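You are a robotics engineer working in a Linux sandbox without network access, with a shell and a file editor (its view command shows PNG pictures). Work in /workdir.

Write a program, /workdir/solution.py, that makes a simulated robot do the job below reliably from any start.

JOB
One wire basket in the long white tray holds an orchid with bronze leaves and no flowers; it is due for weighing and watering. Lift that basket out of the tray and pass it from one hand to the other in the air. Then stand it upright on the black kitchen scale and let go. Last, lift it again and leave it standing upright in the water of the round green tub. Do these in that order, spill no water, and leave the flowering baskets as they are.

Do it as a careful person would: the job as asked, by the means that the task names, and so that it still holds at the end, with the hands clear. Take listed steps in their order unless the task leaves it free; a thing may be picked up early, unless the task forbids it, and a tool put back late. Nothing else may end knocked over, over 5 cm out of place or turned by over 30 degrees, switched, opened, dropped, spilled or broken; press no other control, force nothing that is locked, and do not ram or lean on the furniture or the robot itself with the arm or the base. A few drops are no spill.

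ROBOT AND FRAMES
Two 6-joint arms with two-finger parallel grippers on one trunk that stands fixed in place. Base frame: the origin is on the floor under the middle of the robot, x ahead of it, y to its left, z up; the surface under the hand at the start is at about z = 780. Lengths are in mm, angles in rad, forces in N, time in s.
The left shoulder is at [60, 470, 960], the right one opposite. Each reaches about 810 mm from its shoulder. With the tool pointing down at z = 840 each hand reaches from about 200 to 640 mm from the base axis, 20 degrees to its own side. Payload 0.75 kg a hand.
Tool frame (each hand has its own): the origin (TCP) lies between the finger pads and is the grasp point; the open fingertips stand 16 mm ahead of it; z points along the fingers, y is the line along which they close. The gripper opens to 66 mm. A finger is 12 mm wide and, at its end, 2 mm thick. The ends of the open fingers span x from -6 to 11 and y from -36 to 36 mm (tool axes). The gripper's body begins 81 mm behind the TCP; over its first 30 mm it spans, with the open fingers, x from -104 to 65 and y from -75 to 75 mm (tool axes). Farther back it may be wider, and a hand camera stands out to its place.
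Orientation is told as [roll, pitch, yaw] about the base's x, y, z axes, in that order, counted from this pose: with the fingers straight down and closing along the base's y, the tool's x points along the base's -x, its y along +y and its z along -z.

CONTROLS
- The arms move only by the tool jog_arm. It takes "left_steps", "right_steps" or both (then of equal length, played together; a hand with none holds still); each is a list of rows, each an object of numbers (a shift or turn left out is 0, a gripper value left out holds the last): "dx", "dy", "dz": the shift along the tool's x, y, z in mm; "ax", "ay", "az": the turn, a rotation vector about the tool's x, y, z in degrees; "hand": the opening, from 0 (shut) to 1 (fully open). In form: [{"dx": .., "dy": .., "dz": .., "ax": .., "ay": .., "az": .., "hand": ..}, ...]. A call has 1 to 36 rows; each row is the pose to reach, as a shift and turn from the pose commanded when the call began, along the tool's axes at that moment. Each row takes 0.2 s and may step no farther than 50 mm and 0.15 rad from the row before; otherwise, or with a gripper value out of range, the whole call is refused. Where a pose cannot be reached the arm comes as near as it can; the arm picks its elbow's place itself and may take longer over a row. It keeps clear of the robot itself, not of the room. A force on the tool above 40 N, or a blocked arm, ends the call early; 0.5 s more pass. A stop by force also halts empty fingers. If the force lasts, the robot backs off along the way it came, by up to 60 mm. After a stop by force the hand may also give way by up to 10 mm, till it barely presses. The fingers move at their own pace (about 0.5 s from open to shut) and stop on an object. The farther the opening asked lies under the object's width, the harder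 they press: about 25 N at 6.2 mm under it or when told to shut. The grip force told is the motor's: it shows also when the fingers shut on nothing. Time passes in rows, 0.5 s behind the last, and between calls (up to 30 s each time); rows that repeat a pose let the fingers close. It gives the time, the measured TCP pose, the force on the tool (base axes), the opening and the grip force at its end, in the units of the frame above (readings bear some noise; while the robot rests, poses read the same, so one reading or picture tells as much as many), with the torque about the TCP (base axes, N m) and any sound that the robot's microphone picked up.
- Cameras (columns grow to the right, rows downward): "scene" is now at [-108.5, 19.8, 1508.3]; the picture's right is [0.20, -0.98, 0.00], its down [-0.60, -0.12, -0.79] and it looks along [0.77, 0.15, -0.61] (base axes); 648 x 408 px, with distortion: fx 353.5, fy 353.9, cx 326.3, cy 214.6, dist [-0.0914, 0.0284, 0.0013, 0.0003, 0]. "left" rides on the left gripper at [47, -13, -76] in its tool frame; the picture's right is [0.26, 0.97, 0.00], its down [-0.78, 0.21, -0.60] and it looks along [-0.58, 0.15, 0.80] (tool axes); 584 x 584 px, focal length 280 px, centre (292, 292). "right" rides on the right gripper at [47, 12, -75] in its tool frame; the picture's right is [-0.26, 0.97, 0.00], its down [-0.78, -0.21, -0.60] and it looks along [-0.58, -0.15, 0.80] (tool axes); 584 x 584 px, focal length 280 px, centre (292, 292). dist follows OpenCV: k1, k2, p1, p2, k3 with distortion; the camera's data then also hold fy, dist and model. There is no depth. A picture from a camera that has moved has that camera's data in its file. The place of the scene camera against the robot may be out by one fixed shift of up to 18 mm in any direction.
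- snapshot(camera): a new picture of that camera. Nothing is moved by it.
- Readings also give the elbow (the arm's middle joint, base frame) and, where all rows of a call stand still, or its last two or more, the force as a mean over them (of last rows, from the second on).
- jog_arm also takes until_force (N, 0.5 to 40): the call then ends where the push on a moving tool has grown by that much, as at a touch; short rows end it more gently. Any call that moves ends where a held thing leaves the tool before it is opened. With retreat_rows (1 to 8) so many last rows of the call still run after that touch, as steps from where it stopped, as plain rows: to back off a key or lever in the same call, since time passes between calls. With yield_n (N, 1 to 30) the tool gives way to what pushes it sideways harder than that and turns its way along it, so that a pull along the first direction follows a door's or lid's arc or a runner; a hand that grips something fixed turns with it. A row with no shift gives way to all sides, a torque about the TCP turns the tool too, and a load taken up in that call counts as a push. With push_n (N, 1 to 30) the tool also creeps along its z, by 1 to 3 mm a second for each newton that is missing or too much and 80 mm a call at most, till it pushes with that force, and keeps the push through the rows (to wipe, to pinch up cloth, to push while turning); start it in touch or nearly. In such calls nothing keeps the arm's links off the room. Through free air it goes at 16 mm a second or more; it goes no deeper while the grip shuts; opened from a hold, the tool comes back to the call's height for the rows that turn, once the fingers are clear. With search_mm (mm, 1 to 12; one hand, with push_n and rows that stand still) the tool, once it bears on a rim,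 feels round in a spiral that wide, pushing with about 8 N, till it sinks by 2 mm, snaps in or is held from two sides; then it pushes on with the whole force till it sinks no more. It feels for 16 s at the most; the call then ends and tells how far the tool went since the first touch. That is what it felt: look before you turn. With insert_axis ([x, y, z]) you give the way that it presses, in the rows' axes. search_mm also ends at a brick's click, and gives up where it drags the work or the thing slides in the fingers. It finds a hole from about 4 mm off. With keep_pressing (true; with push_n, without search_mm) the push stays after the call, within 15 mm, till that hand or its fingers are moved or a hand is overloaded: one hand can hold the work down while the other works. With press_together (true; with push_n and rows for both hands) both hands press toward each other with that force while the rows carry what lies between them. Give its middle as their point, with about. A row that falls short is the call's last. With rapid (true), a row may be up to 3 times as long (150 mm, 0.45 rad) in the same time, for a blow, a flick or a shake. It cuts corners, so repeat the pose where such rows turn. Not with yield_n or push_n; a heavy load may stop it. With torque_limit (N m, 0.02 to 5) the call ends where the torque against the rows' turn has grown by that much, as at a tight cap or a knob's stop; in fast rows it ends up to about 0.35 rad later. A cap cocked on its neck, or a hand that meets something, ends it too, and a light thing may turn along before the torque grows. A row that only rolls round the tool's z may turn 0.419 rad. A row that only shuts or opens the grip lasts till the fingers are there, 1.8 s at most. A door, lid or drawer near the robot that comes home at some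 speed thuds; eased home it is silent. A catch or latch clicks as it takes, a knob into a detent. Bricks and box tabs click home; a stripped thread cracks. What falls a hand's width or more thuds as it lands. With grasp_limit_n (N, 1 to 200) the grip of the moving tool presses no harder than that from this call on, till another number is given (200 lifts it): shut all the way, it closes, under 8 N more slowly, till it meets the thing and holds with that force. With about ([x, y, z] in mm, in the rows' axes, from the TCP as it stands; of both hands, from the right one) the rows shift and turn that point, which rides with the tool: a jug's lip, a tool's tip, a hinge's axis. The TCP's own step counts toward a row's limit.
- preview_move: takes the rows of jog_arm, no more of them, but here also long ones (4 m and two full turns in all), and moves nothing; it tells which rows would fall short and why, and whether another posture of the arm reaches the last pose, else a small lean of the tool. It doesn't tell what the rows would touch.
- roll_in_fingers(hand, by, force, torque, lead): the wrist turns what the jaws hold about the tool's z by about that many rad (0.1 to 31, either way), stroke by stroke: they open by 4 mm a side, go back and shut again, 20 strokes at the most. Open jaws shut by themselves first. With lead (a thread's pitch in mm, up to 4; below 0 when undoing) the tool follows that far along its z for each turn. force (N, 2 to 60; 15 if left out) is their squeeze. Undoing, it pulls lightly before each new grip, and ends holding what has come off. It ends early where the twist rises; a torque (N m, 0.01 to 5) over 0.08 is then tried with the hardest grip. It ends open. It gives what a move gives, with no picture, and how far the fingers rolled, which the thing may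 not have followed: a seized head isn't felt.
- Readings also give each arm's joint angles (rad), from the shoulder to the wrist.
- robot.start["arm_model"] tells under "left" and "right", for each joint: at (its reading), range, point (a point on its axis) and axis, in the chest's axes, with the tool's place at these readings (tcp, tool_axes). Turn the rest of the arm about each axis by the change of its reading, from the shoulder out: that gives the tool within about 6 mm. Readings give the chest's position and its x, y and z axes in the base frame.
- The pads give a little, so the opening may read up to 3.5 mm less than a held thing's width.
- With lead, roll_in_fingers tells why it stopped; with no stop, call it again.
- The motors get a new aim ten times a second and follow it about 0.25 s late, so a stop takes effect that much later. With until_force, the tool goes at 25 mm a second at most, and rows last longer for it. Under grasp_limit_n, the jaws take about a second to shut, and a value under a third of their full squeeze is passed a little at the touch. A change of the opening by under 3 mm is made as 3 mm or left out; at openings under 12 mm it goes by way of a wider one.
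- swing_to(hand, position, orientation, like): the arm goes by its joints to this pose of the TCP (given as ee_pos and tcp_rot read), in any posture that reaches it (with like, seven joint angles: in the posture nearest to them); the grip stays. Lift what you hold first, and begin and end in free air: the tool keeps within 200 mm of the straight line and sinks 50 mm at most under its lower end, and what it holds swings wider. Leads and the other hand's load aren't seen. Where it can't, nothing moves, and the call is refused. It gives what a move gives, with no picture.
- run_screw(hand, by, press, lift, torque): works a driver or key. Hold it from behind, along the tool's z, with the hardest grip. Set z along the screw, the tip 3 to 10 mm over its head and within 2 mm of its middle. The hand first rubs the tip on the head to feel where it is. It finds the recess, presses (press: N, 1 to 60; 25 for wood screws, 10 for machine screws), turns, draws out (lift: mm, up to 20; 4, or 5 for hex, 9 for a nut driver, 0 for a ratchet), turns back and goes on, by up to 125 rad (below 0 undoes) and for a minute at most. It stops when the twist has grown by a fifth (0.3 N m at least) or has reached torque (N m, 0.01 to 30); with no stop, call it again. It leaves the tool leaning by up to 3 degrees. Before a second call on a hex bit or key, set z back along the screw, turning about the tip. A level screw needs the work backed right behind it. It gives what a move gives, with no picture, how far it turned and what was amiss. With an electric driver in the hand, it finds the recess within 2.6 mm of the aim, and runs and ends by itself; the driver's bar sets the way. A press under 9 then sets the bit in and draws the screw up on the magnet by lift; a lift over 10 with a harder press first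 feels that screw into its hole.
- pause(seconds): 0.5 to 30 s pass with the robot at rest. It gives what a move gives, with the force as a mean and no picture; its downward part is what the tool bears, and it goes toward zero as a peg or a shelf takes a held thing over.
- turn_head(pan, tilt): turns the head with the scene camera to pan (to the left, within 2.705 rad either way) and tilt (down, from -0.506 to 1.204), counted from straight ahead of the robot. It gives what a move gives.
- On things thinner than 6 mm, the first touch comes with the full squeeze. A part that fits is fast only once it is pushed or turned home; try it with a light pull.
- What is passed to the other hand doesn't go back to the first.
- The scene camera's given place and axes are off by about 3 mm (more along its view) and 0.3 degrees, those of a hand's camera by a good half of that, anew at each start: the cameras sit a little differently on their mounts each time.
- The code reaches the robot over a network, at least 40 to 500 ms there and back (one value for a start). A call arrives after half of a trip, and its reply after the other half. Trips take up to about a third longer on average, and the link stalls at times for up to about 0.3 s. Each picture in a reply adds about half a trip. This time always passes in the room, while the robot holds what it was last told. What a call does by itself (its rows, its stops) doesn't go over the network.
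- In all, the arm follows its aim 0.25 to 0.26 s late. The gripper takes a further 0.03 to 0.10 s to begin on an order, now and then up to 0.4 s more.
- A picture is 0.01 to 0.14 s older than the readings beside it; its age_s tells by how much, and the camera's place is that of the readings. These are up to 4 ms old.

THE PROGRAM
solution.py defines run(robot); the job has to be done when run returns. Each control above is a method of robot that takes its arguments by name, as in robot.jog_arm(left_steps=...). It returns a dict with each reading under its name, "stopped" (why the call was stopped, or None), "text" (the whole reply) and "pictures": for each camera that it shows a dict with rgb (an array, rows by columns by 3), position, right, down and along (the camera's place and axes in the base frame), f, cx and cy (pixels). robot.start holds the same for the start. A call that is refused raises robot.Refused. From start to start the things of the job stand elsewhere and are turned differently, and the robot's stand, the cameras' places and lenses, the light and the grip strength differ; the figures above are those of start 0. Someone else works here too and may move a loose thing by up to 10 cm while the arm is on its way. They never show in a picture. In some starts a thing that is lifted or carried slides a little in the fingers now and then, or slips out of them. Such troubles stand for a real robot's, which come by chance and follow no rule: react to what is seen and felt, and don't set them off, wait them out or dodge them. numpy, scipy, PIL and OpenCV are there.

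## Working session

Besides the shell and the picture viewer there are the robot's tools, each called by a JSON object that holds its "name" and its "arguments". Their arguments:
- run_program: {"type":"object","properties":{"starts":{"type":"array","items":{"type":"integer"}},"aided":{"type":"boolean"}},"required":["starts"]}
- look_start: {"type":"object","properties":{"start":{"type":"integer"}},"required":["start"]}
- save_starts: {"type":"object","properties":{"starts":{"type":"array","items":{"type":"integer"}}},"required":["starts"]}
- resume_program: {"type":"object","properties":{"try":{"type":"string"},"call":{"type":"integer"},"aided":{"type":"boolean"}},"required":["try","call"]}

Start 0 reads:
time: 0.0
left_ee_pos: [320.5, 724.1, 1046.8]
left_tcp_rot: [-0.023, 0.028, 0.0]
left_contact_force: [-0.5, -0.2, -1.0]
left_wrist_torque: [0.05, -0.04, -0.03]
left_finger_gap: 66.0
left_gripper_force: 0.1
left_joint angles: [-0.771, 0.04, 0.0, 1.569, -0.003, 1.571, -0.771]
left_elbow: [110.9, 519.9, 1257.0]
right_ee_pos: [267.9, -111.1, 1084.5]
right_tcp_rot: [-0.01, 0.005, 0.0]
right_contact_force: [0.3, 0.5, -0.4]
right_wrist_torque: [0.03, -0.04, 0.04]
right_finger_gap: 66.0
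right_gripper_force: 0.0
right_joint angles: [1.045, 0.208, 0.0, 1.218, 0.0, 1.726, 1.044]
right_elbow: [120.1, -366.0, 1241.0]
chest position: [-0.0, -0.0, 960.0]
chest axes: [[1.0, 0.0, 0.0], [0.0, 1.0, 0.0], [0.0, 0.0, 1.0]]
head pan, tilt: [0.197, 0.661]
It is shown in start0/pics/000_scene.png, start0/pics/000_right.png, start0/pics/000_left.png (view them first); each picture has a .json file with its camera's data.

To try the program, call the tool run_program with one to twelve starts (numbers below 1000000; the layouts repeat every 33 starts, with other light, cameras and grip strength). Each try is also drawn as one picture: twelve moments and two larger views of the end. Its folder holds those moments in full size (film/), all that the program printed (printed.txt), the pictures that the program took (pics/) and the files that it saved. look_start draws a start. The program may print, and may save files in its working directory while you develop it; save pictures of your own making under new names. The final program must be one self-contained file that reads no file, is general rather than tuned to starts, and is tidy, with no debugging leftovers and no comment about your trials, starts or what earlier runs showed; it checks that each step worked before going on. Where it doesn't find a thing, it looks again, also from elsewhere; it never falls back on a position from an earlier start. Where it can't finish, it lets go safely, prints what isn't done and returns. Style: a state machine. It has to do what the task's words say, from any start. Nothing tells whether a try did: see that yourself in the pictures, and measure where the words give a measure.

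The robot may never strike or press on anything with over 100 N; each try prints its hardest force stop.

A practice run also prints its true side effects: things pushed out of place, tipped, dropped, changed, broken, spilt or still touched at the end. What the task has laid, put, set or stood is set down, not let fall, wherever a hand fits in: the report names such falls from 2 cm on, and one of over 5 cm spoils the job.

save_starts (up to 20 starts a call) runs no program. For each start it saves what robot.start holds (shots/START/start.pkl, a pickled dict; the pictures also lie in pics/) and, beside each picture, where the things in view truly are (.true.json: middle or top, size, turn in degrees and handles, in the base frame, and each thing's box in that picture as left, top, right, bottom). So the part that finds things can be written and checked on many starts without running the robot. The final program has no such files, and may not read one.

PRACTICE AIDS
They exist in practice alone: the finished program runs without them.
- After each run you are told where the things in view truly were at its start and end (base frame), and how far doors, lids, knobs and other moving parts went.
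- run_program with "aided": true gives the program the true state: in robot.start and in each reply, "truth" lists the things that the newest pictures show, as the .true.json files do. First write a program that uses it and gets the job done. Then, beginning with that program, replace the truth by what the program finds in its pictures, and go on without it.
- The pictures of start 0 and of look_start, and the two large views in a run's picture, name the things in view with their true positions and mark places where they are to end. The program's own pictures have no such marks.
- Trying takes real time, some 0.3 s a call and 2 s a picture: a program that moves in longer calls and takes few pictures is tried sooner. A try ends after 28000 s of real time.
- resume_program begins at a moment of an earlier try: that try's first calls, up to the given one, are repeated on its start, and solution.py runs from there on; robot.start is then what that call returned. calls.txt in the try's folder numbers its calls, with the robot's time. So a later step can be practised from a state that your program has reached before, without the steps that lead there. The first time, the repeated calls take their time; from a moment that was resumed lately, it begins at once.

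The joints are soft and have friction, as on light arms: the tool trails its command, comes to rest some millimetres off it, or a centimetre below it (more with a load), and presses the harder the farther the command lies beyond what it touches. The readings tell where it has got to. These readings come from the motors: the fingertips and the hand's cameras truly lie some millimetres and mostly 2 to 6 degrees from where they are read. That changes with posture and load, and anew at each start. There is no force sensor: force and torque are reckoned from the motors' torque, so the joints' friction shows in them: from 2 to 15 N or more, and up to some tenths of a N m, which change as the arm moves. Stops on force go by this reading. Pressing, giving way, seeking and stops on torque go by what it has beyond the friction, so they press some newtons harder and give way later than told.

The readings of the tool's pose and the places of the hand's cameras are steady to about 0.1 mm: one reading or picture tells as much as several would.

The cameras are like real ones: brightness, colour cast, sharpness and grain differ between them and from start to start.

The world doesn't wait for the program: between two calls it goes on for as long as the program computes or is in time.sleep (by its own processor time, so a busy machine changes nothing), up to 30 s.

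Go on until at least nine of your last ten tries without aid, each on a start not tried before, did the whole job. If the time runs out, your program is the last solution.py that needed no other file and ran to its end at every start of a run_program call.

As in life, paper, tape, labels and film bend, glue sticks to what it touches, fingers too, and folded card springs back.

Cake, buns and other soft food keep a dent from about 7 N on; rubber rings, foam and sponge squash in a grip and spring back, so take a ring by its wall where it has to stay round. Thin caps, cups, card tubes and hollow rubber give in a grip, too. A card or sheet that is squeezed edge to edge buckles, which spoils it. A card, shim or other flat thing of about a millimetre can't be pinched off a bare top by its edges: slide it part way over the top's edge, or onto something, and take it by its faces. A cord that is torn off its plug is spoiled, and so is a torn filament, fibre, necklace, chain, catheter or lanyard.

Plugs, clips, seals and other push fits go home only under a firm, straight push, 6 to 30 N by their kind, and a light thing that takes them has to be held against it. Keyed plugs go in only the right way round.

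```bash
cd /workdir; ls -laR . | head -50; cat start0/pics/*.json; nproc; free -g; python3 -c "import numpy, scipy, cv2, PIL; print(numpy.__version__, scipy.__version__, cv2.__version__, PIL.__version__)"; python3 --version
```

```text
.:
total 16
drwxr-xr-x  4 agent agent 4096 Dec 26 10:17 .
drwxr-xr-x 22 root  root  4096 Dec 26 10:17 ..
drwxr-xr-x  2 agent agent 4096 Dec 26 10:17 pics
drwxr-xr-x  3 agent agent 4096 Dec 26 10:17 start0

./pics:
total 8
drwxr-xr-x 2 agent agent 4096 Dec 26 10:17 .
drwxr-xr-x 4 agent agent 4096 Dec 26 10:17 ..

./start0:
total 12
drwxr-xr-x 3 agent agent 4096 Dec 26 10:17 .
drwxr-xr-x 4 agent agent 4096 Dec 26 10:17 ..
drwxr-xr-x 2 agent agent 4096 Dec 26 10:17 pics

./start0/pics:
total 1424
drwxr-xr-x 2 agent agent   4096 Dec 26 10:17 .
drwxr-xr-x 3 agent agent   4096 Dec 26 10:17 ..
-rw-r--r-- 1 agent agent    197 Jan  1  1970 000_left.json
-rw-r--r-- 1 agent agent 543250 Jan  1  1970 000_left.png
-rw-r--r-- 1 agent agent    197 Jan  1  1970 000_right.json
-rw-r--r-- 1 agent agent 458531 Jan  1  1970 000_right.png
-rw-r--r-- 1 agent agent    273 Jan  1  1970 000_scene.json
-rw-r--r-- 1 agent agent 433962 Jan  1  1970 000_scene.png
{"position": [275.5, 712.4, 1123.7], "right": [-0.2569, 0.9663, -0.0155], "down": [0.7919, 0.2196, 0.5698], "along": [0.5541, 0.1341, -0.8216], "f": 279.5, "cx": 292.0, "cy": 292.0, "age_s": 0.051}{"position": [221.7, -99.0, 1159.5], "right": [0.2548, 0.9669, -0.0116], "down": [0.7793, -0.1983, 0.5945], "along": [0.5726, -0.1605, -0.804], "f": 279.5, "cx": 292.0, "cy": 292.0, "age_s": 0.051}{"position": [-108.5, 19.8, 1508.3], "right": [0.1962, -0.9806, 0.0], "down": [-0.603, -0.1207, -0.7886], "along": [0.7732, 0.1548, -0.6149], "f": 353.5, "cx": 326.3, "cy": 214.6, "fy": 353.9, "dist": [-0.0914, 0.0284, 0.0013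, 0.0003, 0], "model": "radial", "age_s": 0.038}2
               total        used        free      shared  buff/cache   available
Mem:               3           0           3           0           0           3
Swap:              0           0           0
2.3.5 1.16.1 4.12.0 12.3.0
Python 3.13.15
```

View /workdir/start0/pics/000_scene.png

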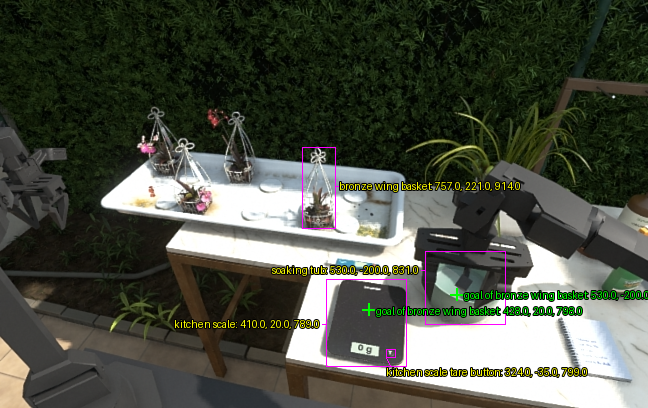

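View /workdir/start0/pics/000_right.png

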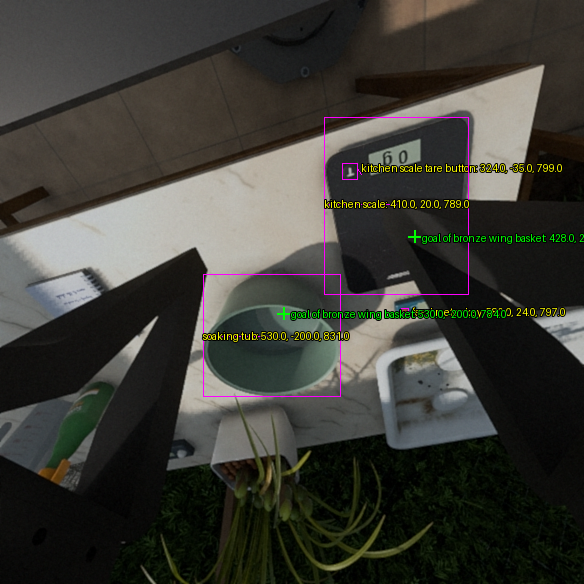

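View /workdir/start0/pics/000_left.png

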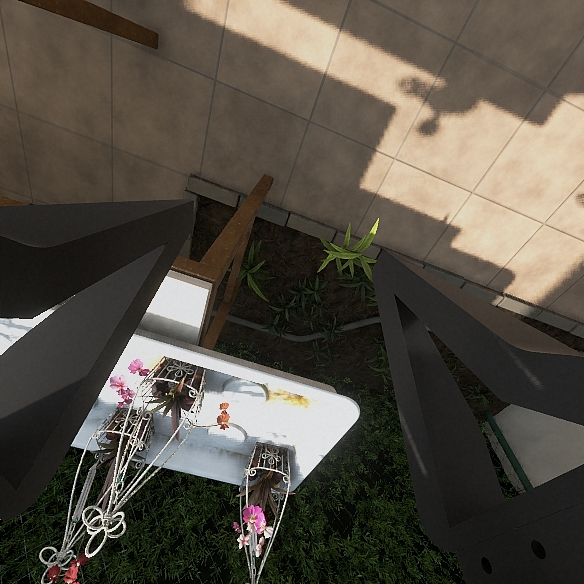

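{"name": "save_starts", "arguments": {"starts": [0,1,2,3,4,5,6,7,8,9,10,11,12,13,14,15,16,17,18,19]}}

```text
shots/0: start.pkl, pics/000_scene.true.json, pics/000_right.true.json, pics/000_left.true.json
shots/1: start.pkl, pics/000_scene.true.json, pics/000_right.true.json, pics/000_left.true.json
shots/2: start.pkl, pics/000_scene.true.json, pics/000_right.true.json, pics/000_left.true.json
shots/3: start.pkl, pics/000_scene.true.json, pics/000_right.true.json, pics/000_left.true.json
shots/4: start.pkl, pics/000_scene.true.json, pics/000_right.true.json, pics/000_left.true.json
shots/5: start.pkl, pics/000_scene.true.json, pics/000_right.true.json, pics/000_left.true.json
shots/6: start.pkl, pics/000_scene.true.json, pics/000_right.true.json, pics/000_left.true.json
shots/7: start.pkl, pics/000_scene.true.json, pics/000_right.true.json, pics/000_left.true.json
shots/8: start.pkl, pics/000_scene.true.json, pics/000_right.true.json, pics/000_left.true.json
shots/9: start.pkl, pics/000_scene.true.json, pics/000_right.true.json, pics/000_left.true.json
shots/10: start.pkl, pics/000_scene.true.json, pics/000_right.true.json, pics/000_left.true.json
shots/11: start.pkl, pics/000_scene.true.json, pics/000_right.true.json, pics/000_left.true.json
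shots/12: start.pkl, pics/000_scene.true.json, pics/000_right.true.json, pics/000_left.true.json
shots/13: start.pkl, pics/000_scene.true.json, pics/000_right.true.json, pics/000_left.true.json
shots/14: start.pkl, pics/000_scene.true.json, pics/000_right.true.json, pics/000_left.true.json
shots/15: start.pkl, pics/000_scene.true.json, pics/000_right.true.json, pics/000_left.true.json
shots/16: start.pkl, pics/000_scene.true.json, pics/000_right.true.json, pics/000_left.true.json
shots/17: start.pkl, pics/000_scene.true.json, pics/000_right.true.json, pics/000_left.true.json
shots/18: start.pkl, pics/000_scene.true.json, pics/000_right.true.json, pics/000_left.true.json
shots/19: start.pkl, pics/000_scene.true.json, pics/000_right.true.json, pics/000_left.true.json
```

```bash
cd /workdir; ls -R shots | head -40; cat shots/0/pics/*scene*.true.json
```

```text
shots:
0
1
10
11
12
13
14
15
16
17
18
19
2
3
4
5
6
7
8
9

shots/0:
pics
start.pkl

shots/0/pics:
000_left.json
000_left.png
000_left.true.json
000_right.json
000_right.png
000_right.true.json
000_scene.json
000_scene.png
000_scene.true.json

shots/1:
pics
start.pkl
{"time_s": 0.0, "things": [{"name": "bronze wing basket", "centre": [757.0, 221.0, 914.0], "size": [104.0, 104.0, 259.0], "yaw": 14.0, "tilt": 0, "foot_top_z": [784.0, 1043.0], "handles": [[766.0, 220.0, 1007.0]], "box": [302, 147, 335, 228]}, {"name": "kitchen scale pan", "top": [428.0, 20.0, 798.0], "size": [146.0, 140.0], "yaw": -90.0}, {"name": "soak tub", "top": [530.0, -200.0, 784.0], "size": [126.0, 126.0], "yaw": -90.0}, {"name": "kitchen scale tare button", "centre": [324.0, -35.0, 799.0], "handles": [[324.0, -35.0, 801.0]], "moves": "slides", "axis": [0.0, 0.0, -1.0], "now": -0.0, "shut_open": [0.0, 2.0], "box": [386, 349, 395, 357]}, {"name":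 "kitchen scale", "centre": [410.0, 20.0, 789.0], "size": [170.0, 220.0, 18.0], "yaw": -90.0, "tilt": 0, "foot_top_z": [780.0, 798.0], "box": [326, 279, 406, 366]}, {"name": "soaking tub", "centre": [530.0, -200.0, 831.0], "size": [204.0, 199.0, 103.0], "yaw": -90.0, "tilt": 0, "foot_top_z": [780.0, 883.0], "box": [425, 251, 505, 324]}, {"name": "feed meter key", "centre": [580.0, 24.0, 797.0], "handles": [[580.0, 24.0, 799.0]], "moves": "slides", "axis": [0.0, 0.0, -1.0], "now": -0.0, "shut_open": [0.0, 2.0]}]}
```

```bash
cd /workdir; cat > /tmp/a.py <<'E'
import pickle, json, numpy as np
for s in range(20):
    d=pickle.load(open(f'shots/{s}/start.pkl','rb'))
    if s==0:
        for k,v in d.items():
            if k=='pictures':
                for c,p in v.items(): print(c,{a:(b if a!='rgb' else b.shape) for a,b in p.items()})
            else: print(k,':',v)
    t=json.load(open(f'shots/{s}/pics/000_scene.true.json'))
    print(s,'L',d['left_ee_pos'],'R',d['right_ee_pos'],[ (k,v) for k,v in d.items() if 'head' in k or 'chest' in k])
    for x in t['things']:
        if x['name'] in('kitchen scale pan','soak tub','kitchen scale tare button'): continue
        print('    ',x['name'],x.get('centre'),x.get('size'),x.get('yaw'),x.get('foot_top_z'),x.get('handles'))
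E
python3 /tmp/a.py
```

```text
stopped : None
text : time: 0.0
left_ee_pos: [320.5, 724.1, 1046.8]
left_tcp_rot: [-0.023, 0.028, 0.0]
left_contact_force: [-0.5, -0.2, -1.0]
left_wrist_torque: [0.05, -0.04, -0.03]
left_finger_gap: 66.0
left_gripper_force: 0.1
left_joint angles: [-0.771, 0.04, 0.0, 1.569, -0.003, 1.571, -0.771]
left_elbow: [110.9, 519.9, 1257.0]
right_ee_pos: [267.9, -111.1, 1084.5]
right_tcp_rot: [-0.01, 0.005, 0.0]
right_contact_force: [0.3, 0.5, -0.4]
right_wrist_torque: [0.03, -0.04, 0.04]
right_finger_gap: 66.0
right_gripper_force: 0.0
right_joint angles: [1.045, 0.208, 0.0, 1.218, 0.0, 1.726, 1.044]
right_elbow: [120.1, -366.0, 1241.0]
chest position: [-0.0, -0.0, 960.0]
chest axes: [[1.0, 0.0, 0.0], [0.0, 1.0, 0.0], [0.0, 0.0, 1.0]]
head pan, tilt: [0.197, 0.661]
time : 0.0
left_ee_pos : [320.5, 724.1, 1046.8]
left_tcp_rot : [-0.023, 0.028, 0.0]
left_contact_force : [-0.5, -0.2, -1.0]
left_wrist_torque : [0.05, -0.04, -0.03]
left_finger_gap : 66.0
left_gripper_force : 0.1
left_joint angles : [-0.771, 0.04, 0.0, 1.569, -0.003, 1.571, -0.771]
left_elbow : [110.9, 519.9, 1257.0]
right_ee_pos : [267.9, -111.1, 1084.5]
right_tcp_rot : [-0.01, 0.005, 0.0]
right_contact_force : [0.3, 0.5, -0.4]
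right_wrist_torque : [0.03, -0.04, 0.04]
right_finger_gap : 66.0
right_gripper_force : 0.0
right_joint angles : [1.045, 0.208, 0.0, 1.218, 0.0, 1.726, 1.044]
right_elbow : [120.1, -366.0, 1241.0]
chest position : [-0.0, -0.0, 960.0]
chest axes : [[1.0, 0.0, 0.0], [0.0, 1.0, 0.0], [0.0, 0.0, 1.0]]
head pan, tilt : [0.197, 0.661]
scene {'position': array([-108.5,   19.8, 1508.3]), 'right': array([ 0.1962, -0.9806,  0.    ]), 'down': array([-0.603 , -0.1207, -0.7886]), 'along': array([ 0.7732,  0.1548, -0.6149]), 'f': 353.5, 'cx': 326.3, 'cy': 214.6, 'fy': 353.9, 'dist': array([-0.0914,  0.0284,  0.0013,  0.0003,  0.    ]), 'model': 'radial', 'age_s': 0.038, 'rgb': (408, 648, 3)}
right {'position': array([ 221.7,  -99. , 1159.5]), 'right': array([ 0.2548,  0.9669, -0.0116]), 'down': array([ 0.7793, -0.1983,  0.5945]), 'along': array([ 0.5726, -0.1605, -0.804 ]), 'f': 279.5, 'cx': 292.0, 'cy': 292.0, 'age_s': 0.051, 'rgb': (584, 584, 3)}
left {'position': array([ 275.5,  712.4, 1123.7]), 'right': array([-0.2569,  0.9663, -0.0155]), 'down': array([0.7919, 0.2196, 0.5698]), 'along': array([ 0.5541,  0.1341, -0.8216]), 'f': 279.5, 'cx': 292.0, 'cy': 292.0, 'age_s': 0.051, 'rgb': (584, 584, 3)}
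arm_model : {'left': {'at': [-0.77091, 0.03979, 0.0, 1.56818, -0.00384, 1.57062, -0.77126], 'range': [[-3.05433, 3.05433], [-1.81514, 1.22173], [0.0, 0.0], [0.03491, 3.10669], [-3.05433, 3.05433], [-1.8326, 2.19911], [-3.05433, 3.05433]], 'point': [[60.0, 470.0, -48.1], [60.0, 470.0, 0.0], [60.0, 470.0, 0.0], [111.2, 519.8, 297.4], [254.6, 659.0, 290.0], [326.2, 728.7, 286.2], [323.2, 726.3, 181.6]], 'axis': [[0.0, 0.0, -1.0], [-0.6968, 0.7172, 0.0], [0.0, 0.0, 0.0], [-0.6968, 0.7172, 0.0], [-0.7167, -0.6964, 0.0372], [-0.6967, 0.7173, 0.0039], [0.0292, 0.0229, 0.9993]], 'slides': [False, False, False, False, False, False, False], 'tcp': [320.5, 724.1, 86.6], 'tool_axes': [[-0.9996, -0.0002, 0.0284], [-0.0008, 0.9997, -0.0229], [-0.0284, -0.0229, -0.9993]]}, 'right': {'at': [1.04545, 0.20804, 0.0, 1.21911, 0.00087, 1.72648, 1.04406], 'range': [[-3.05433, 3.05433], [-1.81514, 1.22173], [0.0, 0.0], [0.03491, 3.10669], [-3.05433, 3.05433], [-1.8326, 2.19911], [-3.05433, 3.05433]], 'point': [[60.0, -470.0, -48.0], [60.0, -470.0, 0.0], [60.0, -470.0, 0.0], [120.3, -366.0, 281.2], [219.6, -194.8, 309.9], [269.2, -109.1, 324.2], [268.5, -110.2, 219.5]], 'axis': [[0.0, 0.0, 1.0], [-0.8651, 0.5015, 0.0], [0.0, 0.0, 0.0], [-0.8651, 0.5015, 0.0], [0.4963, 0.8562, 0.1432], [-0.8652, 0.5014, 0.0008], [-0.0067, -0.01, -0.9999]], 'slides': [False, False, False, False, False, False, False], 'tcp': [267.9, -111.1, 124.5], 'tool_axes': [[-1.0, -0.0006, 0.0059], [-0.0007, 1.0, -0.01], [-0.0059, -0.01, -0.9999]]}}
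0 L [320.5, 724.1, 1046.8] R [267.9, -111.1, 1084.5] [('chest position', [-0.0, -0.0, 960.0]), ('chest axes', [[1.0, 0.0, 0.0], [0.0, 1.0, 0.0], [0.0, 0.0, 1.0]]), ('head pan, tilt', [0.197, 0.661])]
     bronze wing basket [757.0, 221.0, 914.0] [104.0, 104.0, 259.0] 14.0 [784.0, 1043.0] [[766.0, 220.0, 1007.0]]
     kitchen scale [410.0, 20.0, 789.0] [170.0, 220.0, 18.0] -90.0 [780.0, 798.0] None
     soaking tub [530.0, -200.0, 831.0] [204.0, 199.0, 103.0] -90.0 [780.0, 883.0] None
     feed meter key [580.0, 24.0, 797.0] None None None [[580.0, 24.0, 799.0]]
1 L [291.3, 752.0, 1062.7] R [280.3, -73.6, 1070.1] [('chest position', [0.0, 0.1, 960.2]), ('chest axes', [[1.0, 0.0, 0.0], [0.0, 1.0, 0.0], [0.0, 0.0, 1.0]]), ('head pan, tilt', [0.15, 0.927])]
     bronze wing basket [771.0, 300.0, 914.0] [104.0, 104.0, 259.0] -162.0 [784.0, 1043.0] [[762.0, 301.0, 1007.0]]
     kitchen scale [360.0, 70.0, 789.0] [170.0, 220.0, 18.0] -90.0 [780.0, 798.0] None
     soaking tub [480.0, -150.0, 831.0] [204.0, 199.0, 103.0] -90.0 [780.0, 883.0] None
     feed meter [530.0, 136.0, 788.0] [151.0, 28.0, 16.0] -90.0 [780.0, 796.0] None
     long orchid leaf [657.0, -244.0, 927.0] None None None None
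     lava stone [668.0, 717.0, 829.0] [25.0, 20.0, 20.0] -105.0 [819.0, 839.0] None
     long orchid leaf [689.0, -211.0, 938.0] None None None None
     rose skirt label [710.0, 671.0, 930.0] None None None None
2 L [275.2, 762.3, 1021.0] R [347.0, -70.6, 1032.5] [('chest position', [-0.1, -0.1, 960.0]), ('chest axes', [[1.0, 0.0, 0.0], [0.0, 1.0, 0.0], [0.0, 0.0, 1.0]]), ('head pan, tilt', [0.279, 0.682])]
     bronze wing basket [786.0, 391.0, 914.0] [104.0, 104.0, 259.0] 173.0 [784.0, 1043.0] [[778.0, 396.0, 1007.0]]
     soaking tub [480.0, -150.0, 831.0] [204.0, 199.0, 103.0] -90.0 [780.0, 883.0] None
     kitchen scale [360.0, 70.0, 789.0] [170.0, 220.0, 18.0] -90.0 [780.0, 798.0] None
     feed meter [530.0, 136.0, 788.0] [151.0, 28.0, 16.0] -90.0 [780.0, 796.0] None
     long orchid leaf [657.0, -244.0, 927.0] None None None None
     long orchid leaf [689.0, -211.0, 938.0] None None None None
     long orchid leaf [708.0, -230.0, 945.0] None None None None
     long orchid leaf [747.0, -139.0, 1049.0] None None None None
     long orchid leaf [725.0, -196.0, 938.0] None None None None
     long orchid leaf [726.0, -239.0, 943.0] None None None None
     long orchid leaf [779.0, -150.0, 1000.0] None None None None
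     long orchid leaf [783.0, -129.0, 1003.0] None None None None
     lava stone [668.0, 717.0, 829.0] [25.0, 20.0, 20.0] -105.0 [819.0, 839.0] None
3 L [305.6, 738.1, 1019.7] R [278.9, -79.6, 1072.5] [('chest position', [0.0, -0.1, 959.9]), ('chest axes', [[1.0, -0.0002, 0.0], [0.0002, 1.0, 0.0], [0.0, 0.0, 1.0]]), ('head pan, tilt', [0.269, 0.829])]
     bronze wing basket [784.0, 321.0, 914.0] [104.0, 104.0, 259.0] -144.0 [784.0, 1043.0] [[775.0, 319.0, 1007.0]]
     kitchen scale [410.0, 20.0, 789.0] [170.0, 220.0, 18.0] -90.0 [780.0, 798.0] None
     soaking tub [530.0, -200.0, 831.0] [204.0, 199.0, 103.0] -90.0 [780.0, 883.0] None
     feed meter key [580.0, 24.0, 797.0] None None None [[580.0, 24.0, 799.0]]
     feed meter [580.0, 85.0, 788.0] [151.0, 28.0, 16.0] -90.0 [780.0, 796.0] None
4 L [293.7, 750.9, 1091.8] R [281.4, -70.7, 1097.4] [('chest position', [-0.0, 0.0, 959.9]), ('chest axes', [[1.0, -0.0002, 0.0], [0.0002, 1.0, 0.0], [0.0, 0.0, 1.0]]), ('head pan, tilt', [-0.11, 0.981])]
     bronze wing basket [744.0, 288.0, 914.0] [104.0, 104.0, 259.0] -91.0 [784.0, 1043.0] [[740.0, 280.0, 1007.0]]
     kitchen scale [360.0, 70.0, 789.0] [170.0, 220.0, 18.0] -90.0 [780.0, 798.0] None
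     soaking tub [480.0, -150.0, 831.0] [204.0, 199.0, 103.0] -90.0 [780.0, 883.0] None
     feed meter key [530.0, 74.0, 797.0] None None None [[530.0, 74.0, 799.0]]
     feed meter [530.0, 135.0, 788.0] [151.0, 28.0, 16.0] -90.0 [780.0, 796.0] None
5 L [283.5, 759.3, 1092.4] R [277.5, -84.1, 1069.3] [('chest position', [0.0, -0.1, 959.9]), ('chest axes', [[1.0, 0.0, 0.0], [0.0, 1.0, 0.0], [0.0, 0.0, 1.0]]), ('head pan, tilt', [-0.204, 0.805])]
     bronze wing basket [749.0, 348.0, 914.0] [104.0, 104.0, 259.0] -176.0 [784.0, 1043.0] [[741.0, 351.0, 1007.0]]
     soaking tub [480.0, -150.0, 831.0] [204.0, 199.0, 103.0] -90.0 [780.0, 883.0] None
     kitchen scale [360.0, 70.0, 789.0] [170.0, 220.0, 18.0] -90.0 [780.0, 798.0] None
     long orchid leaf [657.0, -244.0, 927.0] None None None None
     feed meter [530.0, 136.0, 788.0] [151.0, 28.0, 16.0] -90.0 [780.0, 796.0] None
     long orchid leaf [689.0, -211.0, 938.0] None None None None
6 L [279.2, 760.8, 1046.0] R [350.3, -51.4, 1031.7] [('chest position', [0.0, -0.0, 960.0]), ('chest axes', [[1.0, -0.0002, 0.0], [0.0002, 1.0, 0.0], [0.0, 0.0, 1.0]]), ('head pan, tilt', [-0.103, 1.012])]
     bronze wing basket [758.0, 371.0, 914.0] [104.0, 104.0, 259.0] -91.0 [784.0, 1043.0] [[754.0, 363.0, 1007.0]]
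     kitchen scale [360.0, 70.0, 789.0] [170.0, 220.0, 18.0] -90.0 [780.0, 798.0] None
     soaking tub [480.0, -150.0, 831.0] [204.0, 199.0, 103.0] -90.0 [780.0, 883.0] None
     feed meter [530.0, 135.0, 788.0] [151.0, 28.0, 16.0] -90.0 [780.0, 796.0] None
     long orchid leaf [657.0, -244.0, 927.0] None None None None
     long orchid leaf [689.0, -211.0, 938.0] None None None None
     long orchid leaf [747.0, -139.0, 1049.0] None None None None
     long orchid leaf [708.0, -230.0, 945.0] None None None None
     long orchid leaf [725.0, -196.0, 938.0] None None None None
     long orchid leaf [726.0, -239.0, 943.0] None None None None
     long orchid leaf [783.0, -129.0, 1003.0] None None None None
     long orchid leaf [779.0, -150.0, 1000.0] None None None None
     lava stone [668.0, 717.0, 829.0] [25.0, 20.0, 20.0] -105.0 [819.0, 839.0] None
7 L [319.3, 727.2, 1066.8] R [336.4, -110.4, 1032.3] [('chest position', [0.0, 0.0, 960.0]), ('chest axes', [[1.0, 0.0, 0.0], [0.0, 1.0, 0.0], [0.0, 0.0, 1.0]]), ('head pan, tilt', [0.323, 0.661])]
     bronze wing basket [677.0, 227.0, 914.0] [104.0, 104.0, 259.0] 124.0 [784.0, 1043.0] [[675.0, 236.0, 1007.0]]
     soaking tub [480.0, -200.0, 831.0] [204.0, 199.0, 103.0] -90.0 [780.0, 883.0] None
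     kitchen scale [360.0, 20.0, 789.0] [170.0, 220.0, 18.0] -90.0 [780.0, 798.0] None
     feed meter [530.0, 86.0, 788.0] [151.0, 28.0, 16.0] -90.0 [780.0, 796.0] None
     long orchid leaf [657.0, -294.0, 927.0] None None None None
     long orchid leaf [689.0, -261.0, 938.0] None None None None
     long orchid leaf [708.0, -280.0, 945.0] None None None None
     long orchid leaf [747.0, -189.0, 1049.0] None None None None
     long orchid leaf [725.0, -246.0, 938.0] None None None None
     lava stone [668.0, 667.0, 829.0] [25.0, 20.0, 20.0] -105.0 [819.0, 839.0] None
     rose skirt label [710.0, 621.0, 930.0] None None None None
     long orchid leaf [726.0, -289.0, 943.0] None None None None
     lava stone [670.0, 640.0, 829.0] [24.0, 23.0, 19.0] 85.0 [819.0, 838.0] None
8 L [277.2, 756.7, 1111.9] R [346.6, -73.4, 1032.0] [('chest position', [0.1, 0.1, 960.0]), ('chest axes', [[1.0, 0.0, 0.0], [0.0, 1.0, 0.0], [0.0, 0.0, 1.0]]), ('head pan, tilt', [-0.201, 0.724])]
     bronze wing basket [797.0, 372.0, 914.0] [104.0, 104.0, 259.0] -140.0 [784.0, 1043.0] [[789.0, 370.0, 1007.0]]
     soaking tub [480.0, -150.0, 831.0] [204.0, 199.0, 103.0] -90.0 [780.0, 883.0] None
     kitchen scale [360.0, 70.0, 789.0] [170.0, 220.0, 18.0] -90.0 [780.0, 798.0] None
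     long orchid leaf [657.0, -244.0, 927.0] None None None None
     feed meter [530.0, 136.0, 788.0] [151.0, 28.0, 16.0] -90.0 [780.0, 796.0] None
     long orchid leaf [689.0, -211.0, 938.0] None None None None
     long orchid leaf [708.0, -230.0, 945.0] None None None None
     long orchid leaf [747.0, -139.0, 1049.0] None None None None
     long orchid leaf [725.0, -196.0, 938.0] None None None None
     long orchid leaf [726.0, -239.0, 943.0] None None None None
     long orchid leaf [779.0, -150.0, 1000.0] None None None None
     long orchid leaf [783.0, -129.0, 1003.0] None None None None
     dead leaf [669.0, -253.0, 782.0] [73.0, 12.0, 5.0] 25.0 [780.0, 785.0] None
9 L [309.3, 734.6, 1020.6] R [329.4, -129.6, 1054.3] [('chest position', [-0.1, 0.1, 960.1]), ('chest axes', [[1.0, -0.0002, 0.0], [0.0002, 1.0, 0.0], [0.0, 0.0, 1.0]]), ('head pan, tilt', [-0.08, 0.862])]
     bronze wing basket [670.0, 284.0, 914.0] [104.0, 104.0, 259.0] -76.0 [784.0, 1043.0] [[669.0, 275.0, 1007.0]]
     soaking tub [480.0, -200.0, 831.0] [204.0, 199.0, 103.0] -90.0 [780.0, 883.0] None
     kitchen scale [360.0, 20.0, 789.0] [170.0, 220.0, 18.0] -90.0 [780.0, 798.0] None
     long orchid leaf [657.0, -294.0, 927.0] None None None None
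     feed meter [530.0, 85.0, 788.0] [151.0, 28.0, 16.0] -90.0 [780.0, 796.0] None
     long orchid leaf [689.0, -261.0, 938.0] None None None None
     lava stone [668.0, 667.0, 829.0] [25.0, 20.0, 20.0] -105.0 [819.0, 839.0] None
     long orchid leaf [747.0, -189.0, 1049.0] None None None None
     long orchid leaf [708.0, -280.0, 945.0] None None None None
     lava stone [670.0, 640.0, 829.0] [24.0, 23.0, 19.0] 85.0 [819.0, 838.0] None
     lava stone [666.0, 614.0, 827.0] [24.0, 23.0, 19.0] -79.0 [810.0, 843.0] None
     long orchid leaf [725.0, -246.0, 938.0] None None None None
     rose skirt label [710.0, 621.0, 930.0] None None None None
10 L [283.3, 758.2, 1062.0] R [343.6, -84.6, 1031.8] [('chest position', [0.1, -0.0, 960.0]), ('chest axes', [[1.0, 0.0, 0.0], [0.0, 1.0, 0.0], [0.0, 0.0, 1.0]]), ('head pan, tilt', [0.302, 0.801])]
     bronze wing basket [775.0, 349.0, 914.0] [104.0, 104.0, 259.0] 98.0 [784.0, 1043.0] [[777.0, 358.0, 1007.0]]
     soaking tub [480.0, -150.0, 831.0] [204.0, 199.0, 103.0] -90.0 [780.0, 883.0] None
     kitchen scale [360.0, 70.0, 789.0] [170.0, 220.0, 18.0] -90.0 [780.0, 798.0] None
     long orchid leaf [657.0, -244.0, 927.0] None None None None
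     feed meter [530.0, 136.0, 788.0] [151.0, 28.0, 16.0] -90.0 [780.0, 796.0] None
     long orchid leaf [689.0, -211.0, 938.0] None None None None
     long orchid leaf [708.0, -230.0, 945.0] None None None None
     long orchid leaf [747.0, -139.0, 1049.0] None None None None
     long orchid leaf [725.0, -196.0, 938.0] None None None None
     long orchid leaf [726.0, -239.0, 943.0] None None None None
     spiral notebook [380.0, -446.0, 787.0] [112.0, 148.0, 15.0] -90.0 [780.0, 795.0] None
     long orchid leaf [779.0, -150.0, 1000.0] None None None None
     long orchid leaf [783.0, -129.0, 1003.0] None None None None
11 L [308.6, 734.7, 1020.4] R [335.5, -113.5, 1032.8] [('chest position', [0.0, 0.0, 959.9]), ('chest axes', [[1.0, 0.0, 0.0], [0.0, 1.0, 0.0], [0.0, 0.0, 1.0]]), ('head pan, tilt', [-0.103, 0.792])]
     bronze wing basket [727.0, 294.0, 914.0] [104.0, 104.0, 259.0] -133.0 [784.0, 1043.0] [[719.0, 291.0, 1007.0]]
     kitchen scale [410.0, 20.0, 789.0] [170.0, 220.0, 18.0] -90.0 [780.0, 798.0] None
     soaking tub [530.0, -200.0, 831.0] [204.0, 199.0, 103.0] -90.0 [780.0, 883.0] None
     feed meter key [580.0, 24.0, 797.0] None None None [[580.0, 24.0, 799.0]]
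     feed meter [580.0, 86.0, 788.0] [151.0, 28.0, 16.0] -90.0 [780.0, 796.0] None
     long orchid leaf [707.0, -294.0, 927.0] None None None None
     long orchid leaf [739.0, -261.0, 938.0] None None None None
12 L [315.1, 728.4, 1023.0] R [264.2, -119.0, 1074.7] [('chest position', [-0.1, 0.1, 960.1]), ('chest axes', [[1.0, 0.0, 0.0], [0.0, 1.0, 0.0], [0.0, 0.0, 1.0]]), ('head pan, tilt', [-0.077, 0.614])]
     bronze wing basket [775.0, 264.0, 914.0] [104.0, 104.0, 259.0] -119.0 [784.0, 1043.0] [[768.0, 259.0, 1007.0]]
     kitchen scale [460.0, 20.0, 789.0] [170.0, 220.0, 18.0] -90.0 [780.0, 798.0] None
     soaking tub [580.0, -200.0, 831.0] [204.0, 199.0, 103.0] -90.0 [780.0, 883.0] None
13 L [328.3, 717.3, 1069.5] R [266.5, -114.2, 1096.0] [('chest position', [0.1, 0.1, 960.2]), ('chest axes', [[1.0, 0.0, 0.0], [0.0, 1.0, 0.0], [0.0, 0.0, 1.0]]), ('head pan, tilt', [-0.052, 0.649])]
     bronze wing basket [751.0, 275.0, 914.0] [104.0, 104.0, 259.0] 159.0 [784.0, 1043.0] [[745.0, 281.0, 1007.0]]
     kitchen scale [410.0, -30.0, 789.0] [170.0, 220.0, 18.0] -90.0 [780.0, 798.0] None
     soaking tub [530.0, -250.0, 831.0] [204.0, 199.0, 103.0] -90.0 [780.0, 883.0] None
     feed meter key [580.0, -26.0, 797.0] None None None [[580.0, -26.0, 799.0]]
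14 L [296.0, 747.4, 1046.3] R [347.9, -65.7, 1032.1] [('chest position', [-0.1, 0.2, 960.2]), ('chest axes', [[1.0, -0.0002, 0.0], [0.0002, 1.0, 0.0], [0.0, 0.0, 1.0]]), ('head pan, tilt', [-0.091, 0.948])]
     bronze wing basket [768.0, 288.0, 914.0] [104.0, 104.0, 259.0] -95.0 [784.0, 1043.0] [[764.0, 280.0, 1007.0]]
     kitchen scale [410.0, 70.0, 789.0] [170.0, 220.0, 18.0] -90.0 [780.0, 798.0] None
     soaking tub [530.0, -150.0, 831.0] [204.0, 199.0, 103.0] -90.0 [780.0, 883.0] None
     feed meter [580.0, 135.0, 788.0] [151.0, 28.0, 16.0] -90.0 [780.0, 796.0] None
     long orchid leaf [707.0, -244.0, 927.0] None None None None
     long orchid leaf [739.0, -211.0, 938.0] None None None None
     long orchid leaf [758.0, -230.0, 945.0] None None None None
15 L [337.3, 704.6, 1019.7] R [304.1, -181.9, 1076.1] [('chest position', [-0.1, 0.1, 959.9]), ('chest axes', [[1.0, 0.0, 0.0], [0.0, 1.0, 0.0], [0.0, 0.0, 1.0]]), ('head pan, tilt', [-0.183, 0.878])]
     bronze wing basket [739.0, 204.0, 914.0] [104.0, 104.0, 259.0] -112.0 [784.0, 1043.0] [[733.0, 198.0, 1007.0]]
     kitchen scale [410.0, -30.0, 789.0] [170.0, 220.0, 18.0] -90.0 [780.0, 798.0] None
     soaking tub [530.0, -250.0, 831.0] [204.0, 199.0, 103.0] -90.0 [780.0, 883.0] None
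     lava stone [718.0, 617.0, 829.0] [25.0, 20.0, 20.0] -105.0 [819.0, 839.0] None
     lava stone [720.0, 590.0, 829.0] [24.0, 23.0, 19.0] 85.0 [819.0, 838.0] None
     lava stone [715.0, 564.0, 827.0] [24.0, 23.0, 19.0] -79.0 [810.0, 843.0] None
16 L [292.0, 752.0, 1082.7] R [338.6, -104.7, 1032.6] [('chest position', [0.0, -0.2, 960.0]), ('chest axes', [[1.0, -0.0002, 0.0], [0.0002, 1.0, 0.0], [0.0, 0.0, 1.0]]), ('head pan, tilt', [-0.218, 0.862])]
     bronze wing basket [724.0, 293.0, 914.0] [104.0, 104.0, 259.0] 169.0 [784.0, 1043.0] [[717.0, 298.0, 1007.0]]
     soaking tub [480.0, -150.0, 831.0] [204.0, 199.0, 103.0] -90.0 [780.0, 883.0] None
     kitchen scale [360.0, 70.0, 789.0] [170.0, 220.0, 18.0] -90.0 [780.0, 798.0] None
     long orchid leaf [657.0, -244.0, 927.0] None None None None
     long orchid leaf [689.0, -211.0, 938.0] None None None None
     feed meter [530.0, 135.0, 788.0] [151.0, 28.0, 16.0] -90.0 [780.0, 796.0] None
     long orchid leaf [708.0, -230.0, 945.0] None None None None
     long orchid leaf [725.0, -196.0, 938.0] None None None None
     long orchid leaf [747.0, -139.0, 1049.0] None None None None
     spiral notebook [380.0, -447.0, 787.0] [112.0, 148.0, 15.0] -90.0 [780.0, 795.0] None
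     long orchid leaf [726.0, -239.0, 943.0] None None None None
     dead leaf [669.0, -253.0, 782.0] [73.0, 12.0, 5.0] 25.0 [780.0, 785.0] None
     long orchid leaf [779.0, -150.0, 1000.0] None None None None
17 L [316.8, 726.9, 1020.8] R [339.0, -101.8, 1032.6] [('chest position', [-0.2, 0.0, 960.0]), ('chest axes', [[1.0, -0.0002, 0.0], [0.0002, 1.0, 0.0], [0.0, 0.0, 1.0]]), ('head pan, tilt', [-0.08, 0.764])]
     bronze wing basket [737.0, 246.0, 914.0] [104.0, 104.0, 259.0] -149.0 [784.0, 1043.0] [[728.0, 245.0, 1007.0]]
     kitchen scale [410.0, 20.0, 789.0] [170.0, 220.0, 18.0] -90.0 [780.0, 798.0] None
     soaking tub [530.0, -200.0, 831.0] [204.0, 199.0, 103.0] -90.0 [780.0, 883.0] None
     feed meter key [580.0, 24.0, 797.0] None None None [[580.0, 24.0, 799.0]]
     feed meter [580.0, 85.0, 788.0] [151.0, 28.0, 16.0] -90.0 [780.0, 796.0] None
     long orchid leaf [707.0, -294.0, 927.0] None None None None
     long orchid leaf [739.0, -261.0, 938.0] None None None None
18 L [223.7, 683.5, 1150.2] R [283.7, -60.3, 1085.2] [('chest position', [0.0, 0.0, 960.1]), ('chest axes', [[1.0, -0.0002, 0.0], [0.0002, 1.0, 0.0], [0.0, 0.0, 1.0]]), ('head pan, tilt', [-0.005, 0.693])]
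     bronze wing basket [802.0, 364.0, 914.0] [104.0, 104.0, 259.0] -174.0 [784.0, 1043.0] [[794.0, 366.0, 1007.0]]
     kitchen scale [360.0, 70.0, 789.0] [170.0, 220.0, 18.0] -90.0 [780.0, 798.0] None
     soaking tub [480.0, -150.0, 831.0] [204.0, 199.0, 103.0] -90.0 [780.0, 883.0] None
     feed meter key [530.0, 74.0, 797.0] None None None [[530.0, 74.0, 799.0]]
     feed meter [530.0, 135.0, 788.0] [151.0, 28.0, 16.0] -90.0 [780.0, 796.0] None
     long orchid leaf [657.0, -244.0, 927.0] None None None None
19 L [326.2, 717.7, 1023.6] R [273.6, -95.8, 1057.2] [('chest position', [0.1, 0.0, 959.9]), ('chest axes', [[1.0, -0.0002, 0.0], [0.0002, 1.0, 0.0], [0.0, 0.0, 1.0]]), ('head pan, tilt', [-0.113, 0.89])]
     bronze wing basket [768.0, 283.0, 914.0] [104.0, 104.0, 259.0] -50.0 [784.0, 1043.0] [[770.0, 274.0, 1007.0]]
     kitchen scale [410.0, -30.0, 789.0] [170.0, 220.0, 18.0] -90.0 [780.0, 798.0] None
     soaking tub [530.0, -250.0, 831.0] [204.0, 199.0, 103.0] -90.0 [780.0, 883.0] None
     feed meter key [580.0, -26.0, 797.0] None None None [[580.0, -26.0, 799.0]]
     feed meter [580.0, 35.0, 788.0] [151.0, 28.0, 16.0] -90.0 [780.0, 796.0] None
     lava stone [718.0, 617.0, 829.0] [25.0, 20.0, 20.0] -105.0 [819.0, 839.0] None
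```

```bash
cd /workdir; mkdir -p v; cat > /tmp/b.py <<'E'
import cv2, numpy as np
for k in range(0,20,6):
    ims=[cv2.imread(f'shots/{s}/pics/000_scene.png') for s in range(k,min(k+6,20))]
    for i,im in enumerate(ims): cv2.putText(im,str(k+i),(5,25),0,0.9,(0,255,255),2)
    while len(ims)<6: ims.append(ims[0]*0)
    cv2.imwrite(f'v/m{k}.png',np.vstack([np.hstack(ims[i:i+2]) for i in (0,2,4)]))
E
python3 /tmp/b.py
```

```text
(no output)
```

View /workdir/v/m0.png

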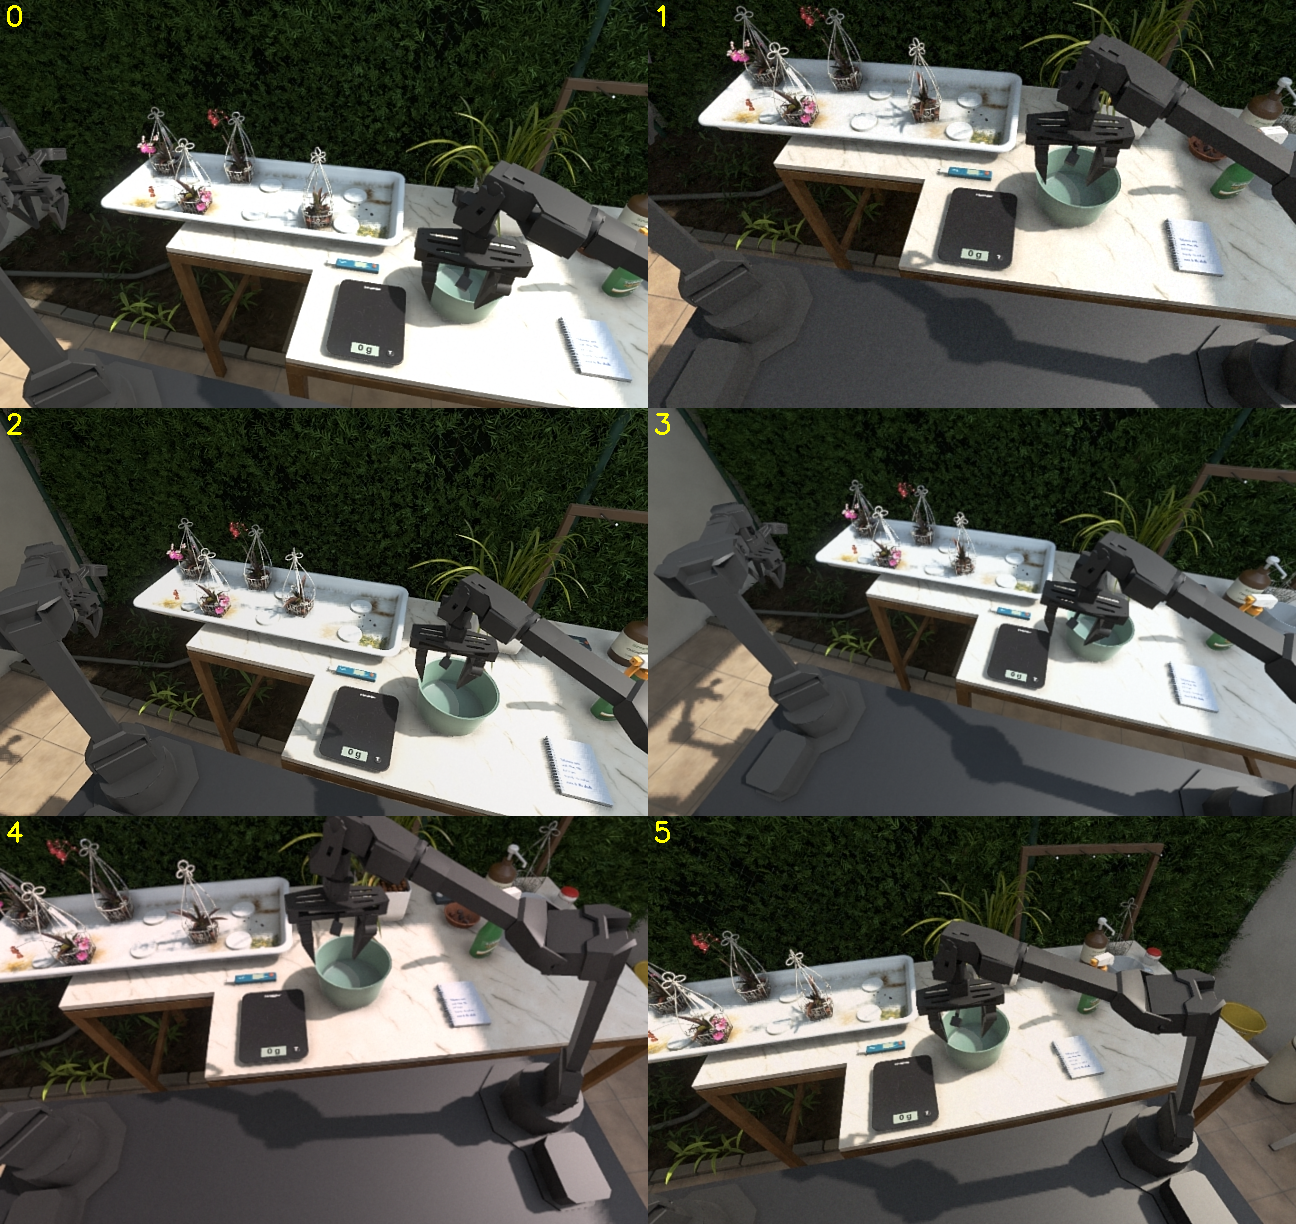

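View /workdir/v/m6.png

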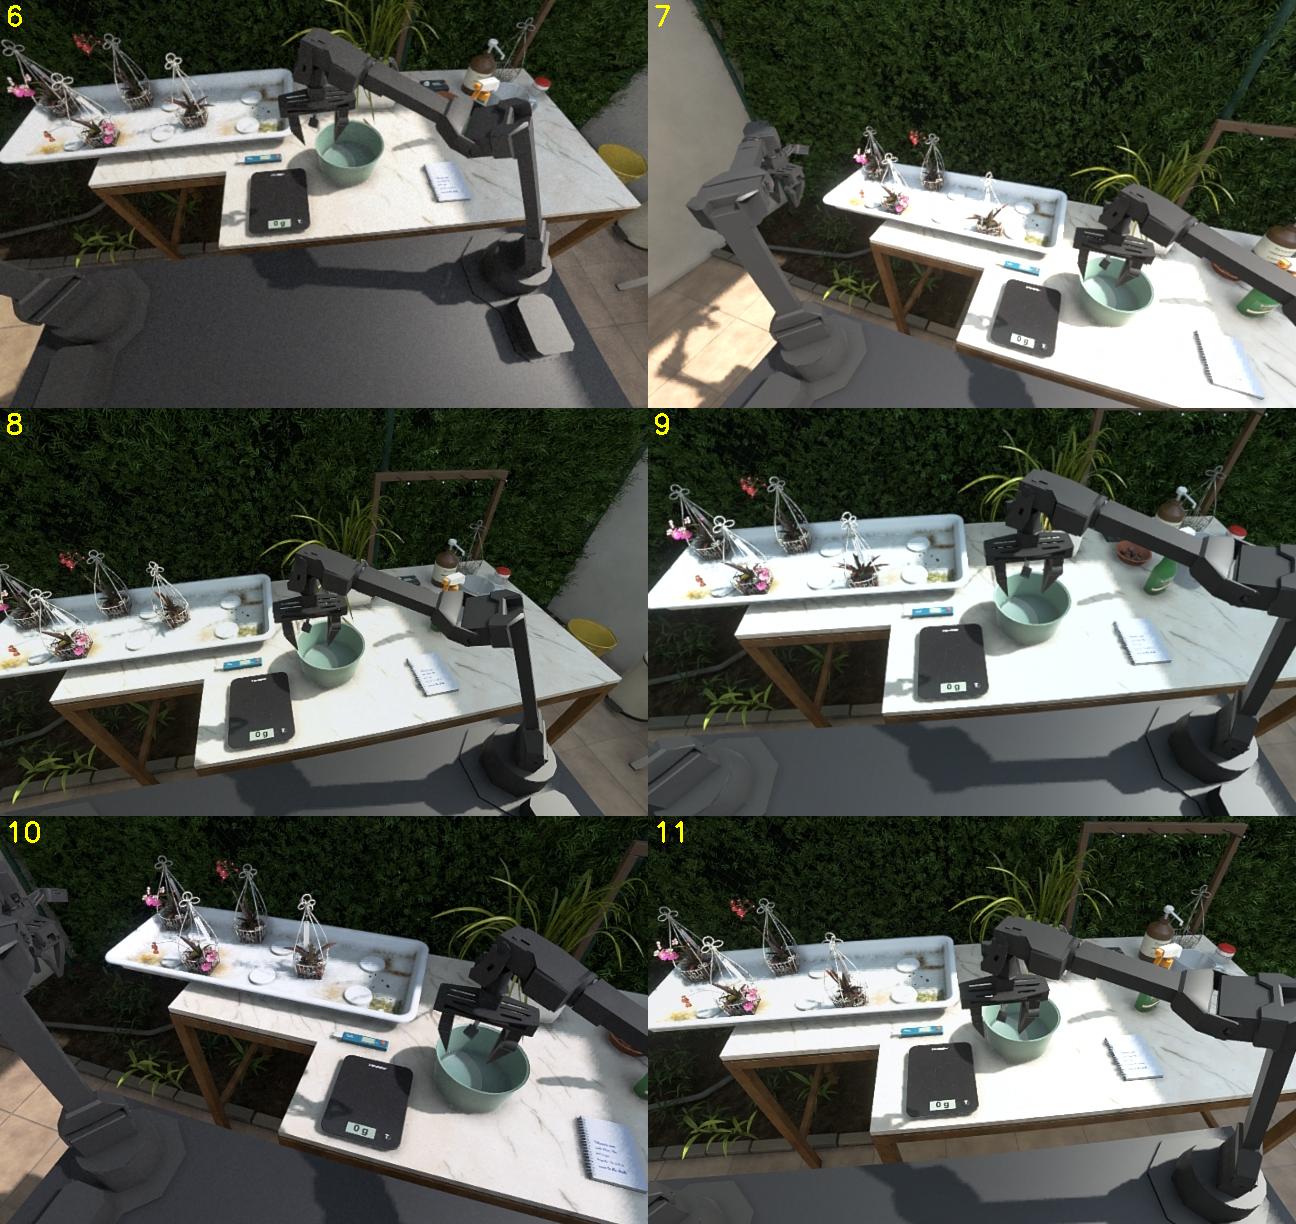

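```bash
cd /workdir; cat > /tmp/b.py <<'E'
import cv2, numpy as np, json
ims=[]
for s in range(20):
    im=cv2.imread(f'shots/{s}/pics/000_scene.png')
    t=json.load(open(f'shots/{s}/pics/000_scene.true.json'))
    b=[x for x in t['things'] if x['name'].startswith('bronze')][0]
    l,tp,r,bt=b['box']; cx=(l+r)//2; cy=(tp+bt)//2
    im=cv2.copyMakeBorder(im,100,100,100,100,0)
    c=im[cy+100-55:cy+100+55,cx+100-35:cx+100+35]
    c=cv2.resize(c,None,fx=4,fy=4,interpolation=cv2.INTER_CUBIC)
    cv2.putText(c,f"{s} {b['yaw']}",(5,25),0,0.7,(0,255,255),2)
    ims.append(c)
cv2.imwrite('v/z.png',np.vstack([np.hstack(ims[i:i+5]) for i in (0,5,10)]))
E
python3 /tmp/b.py
```

```text
(no output)
```

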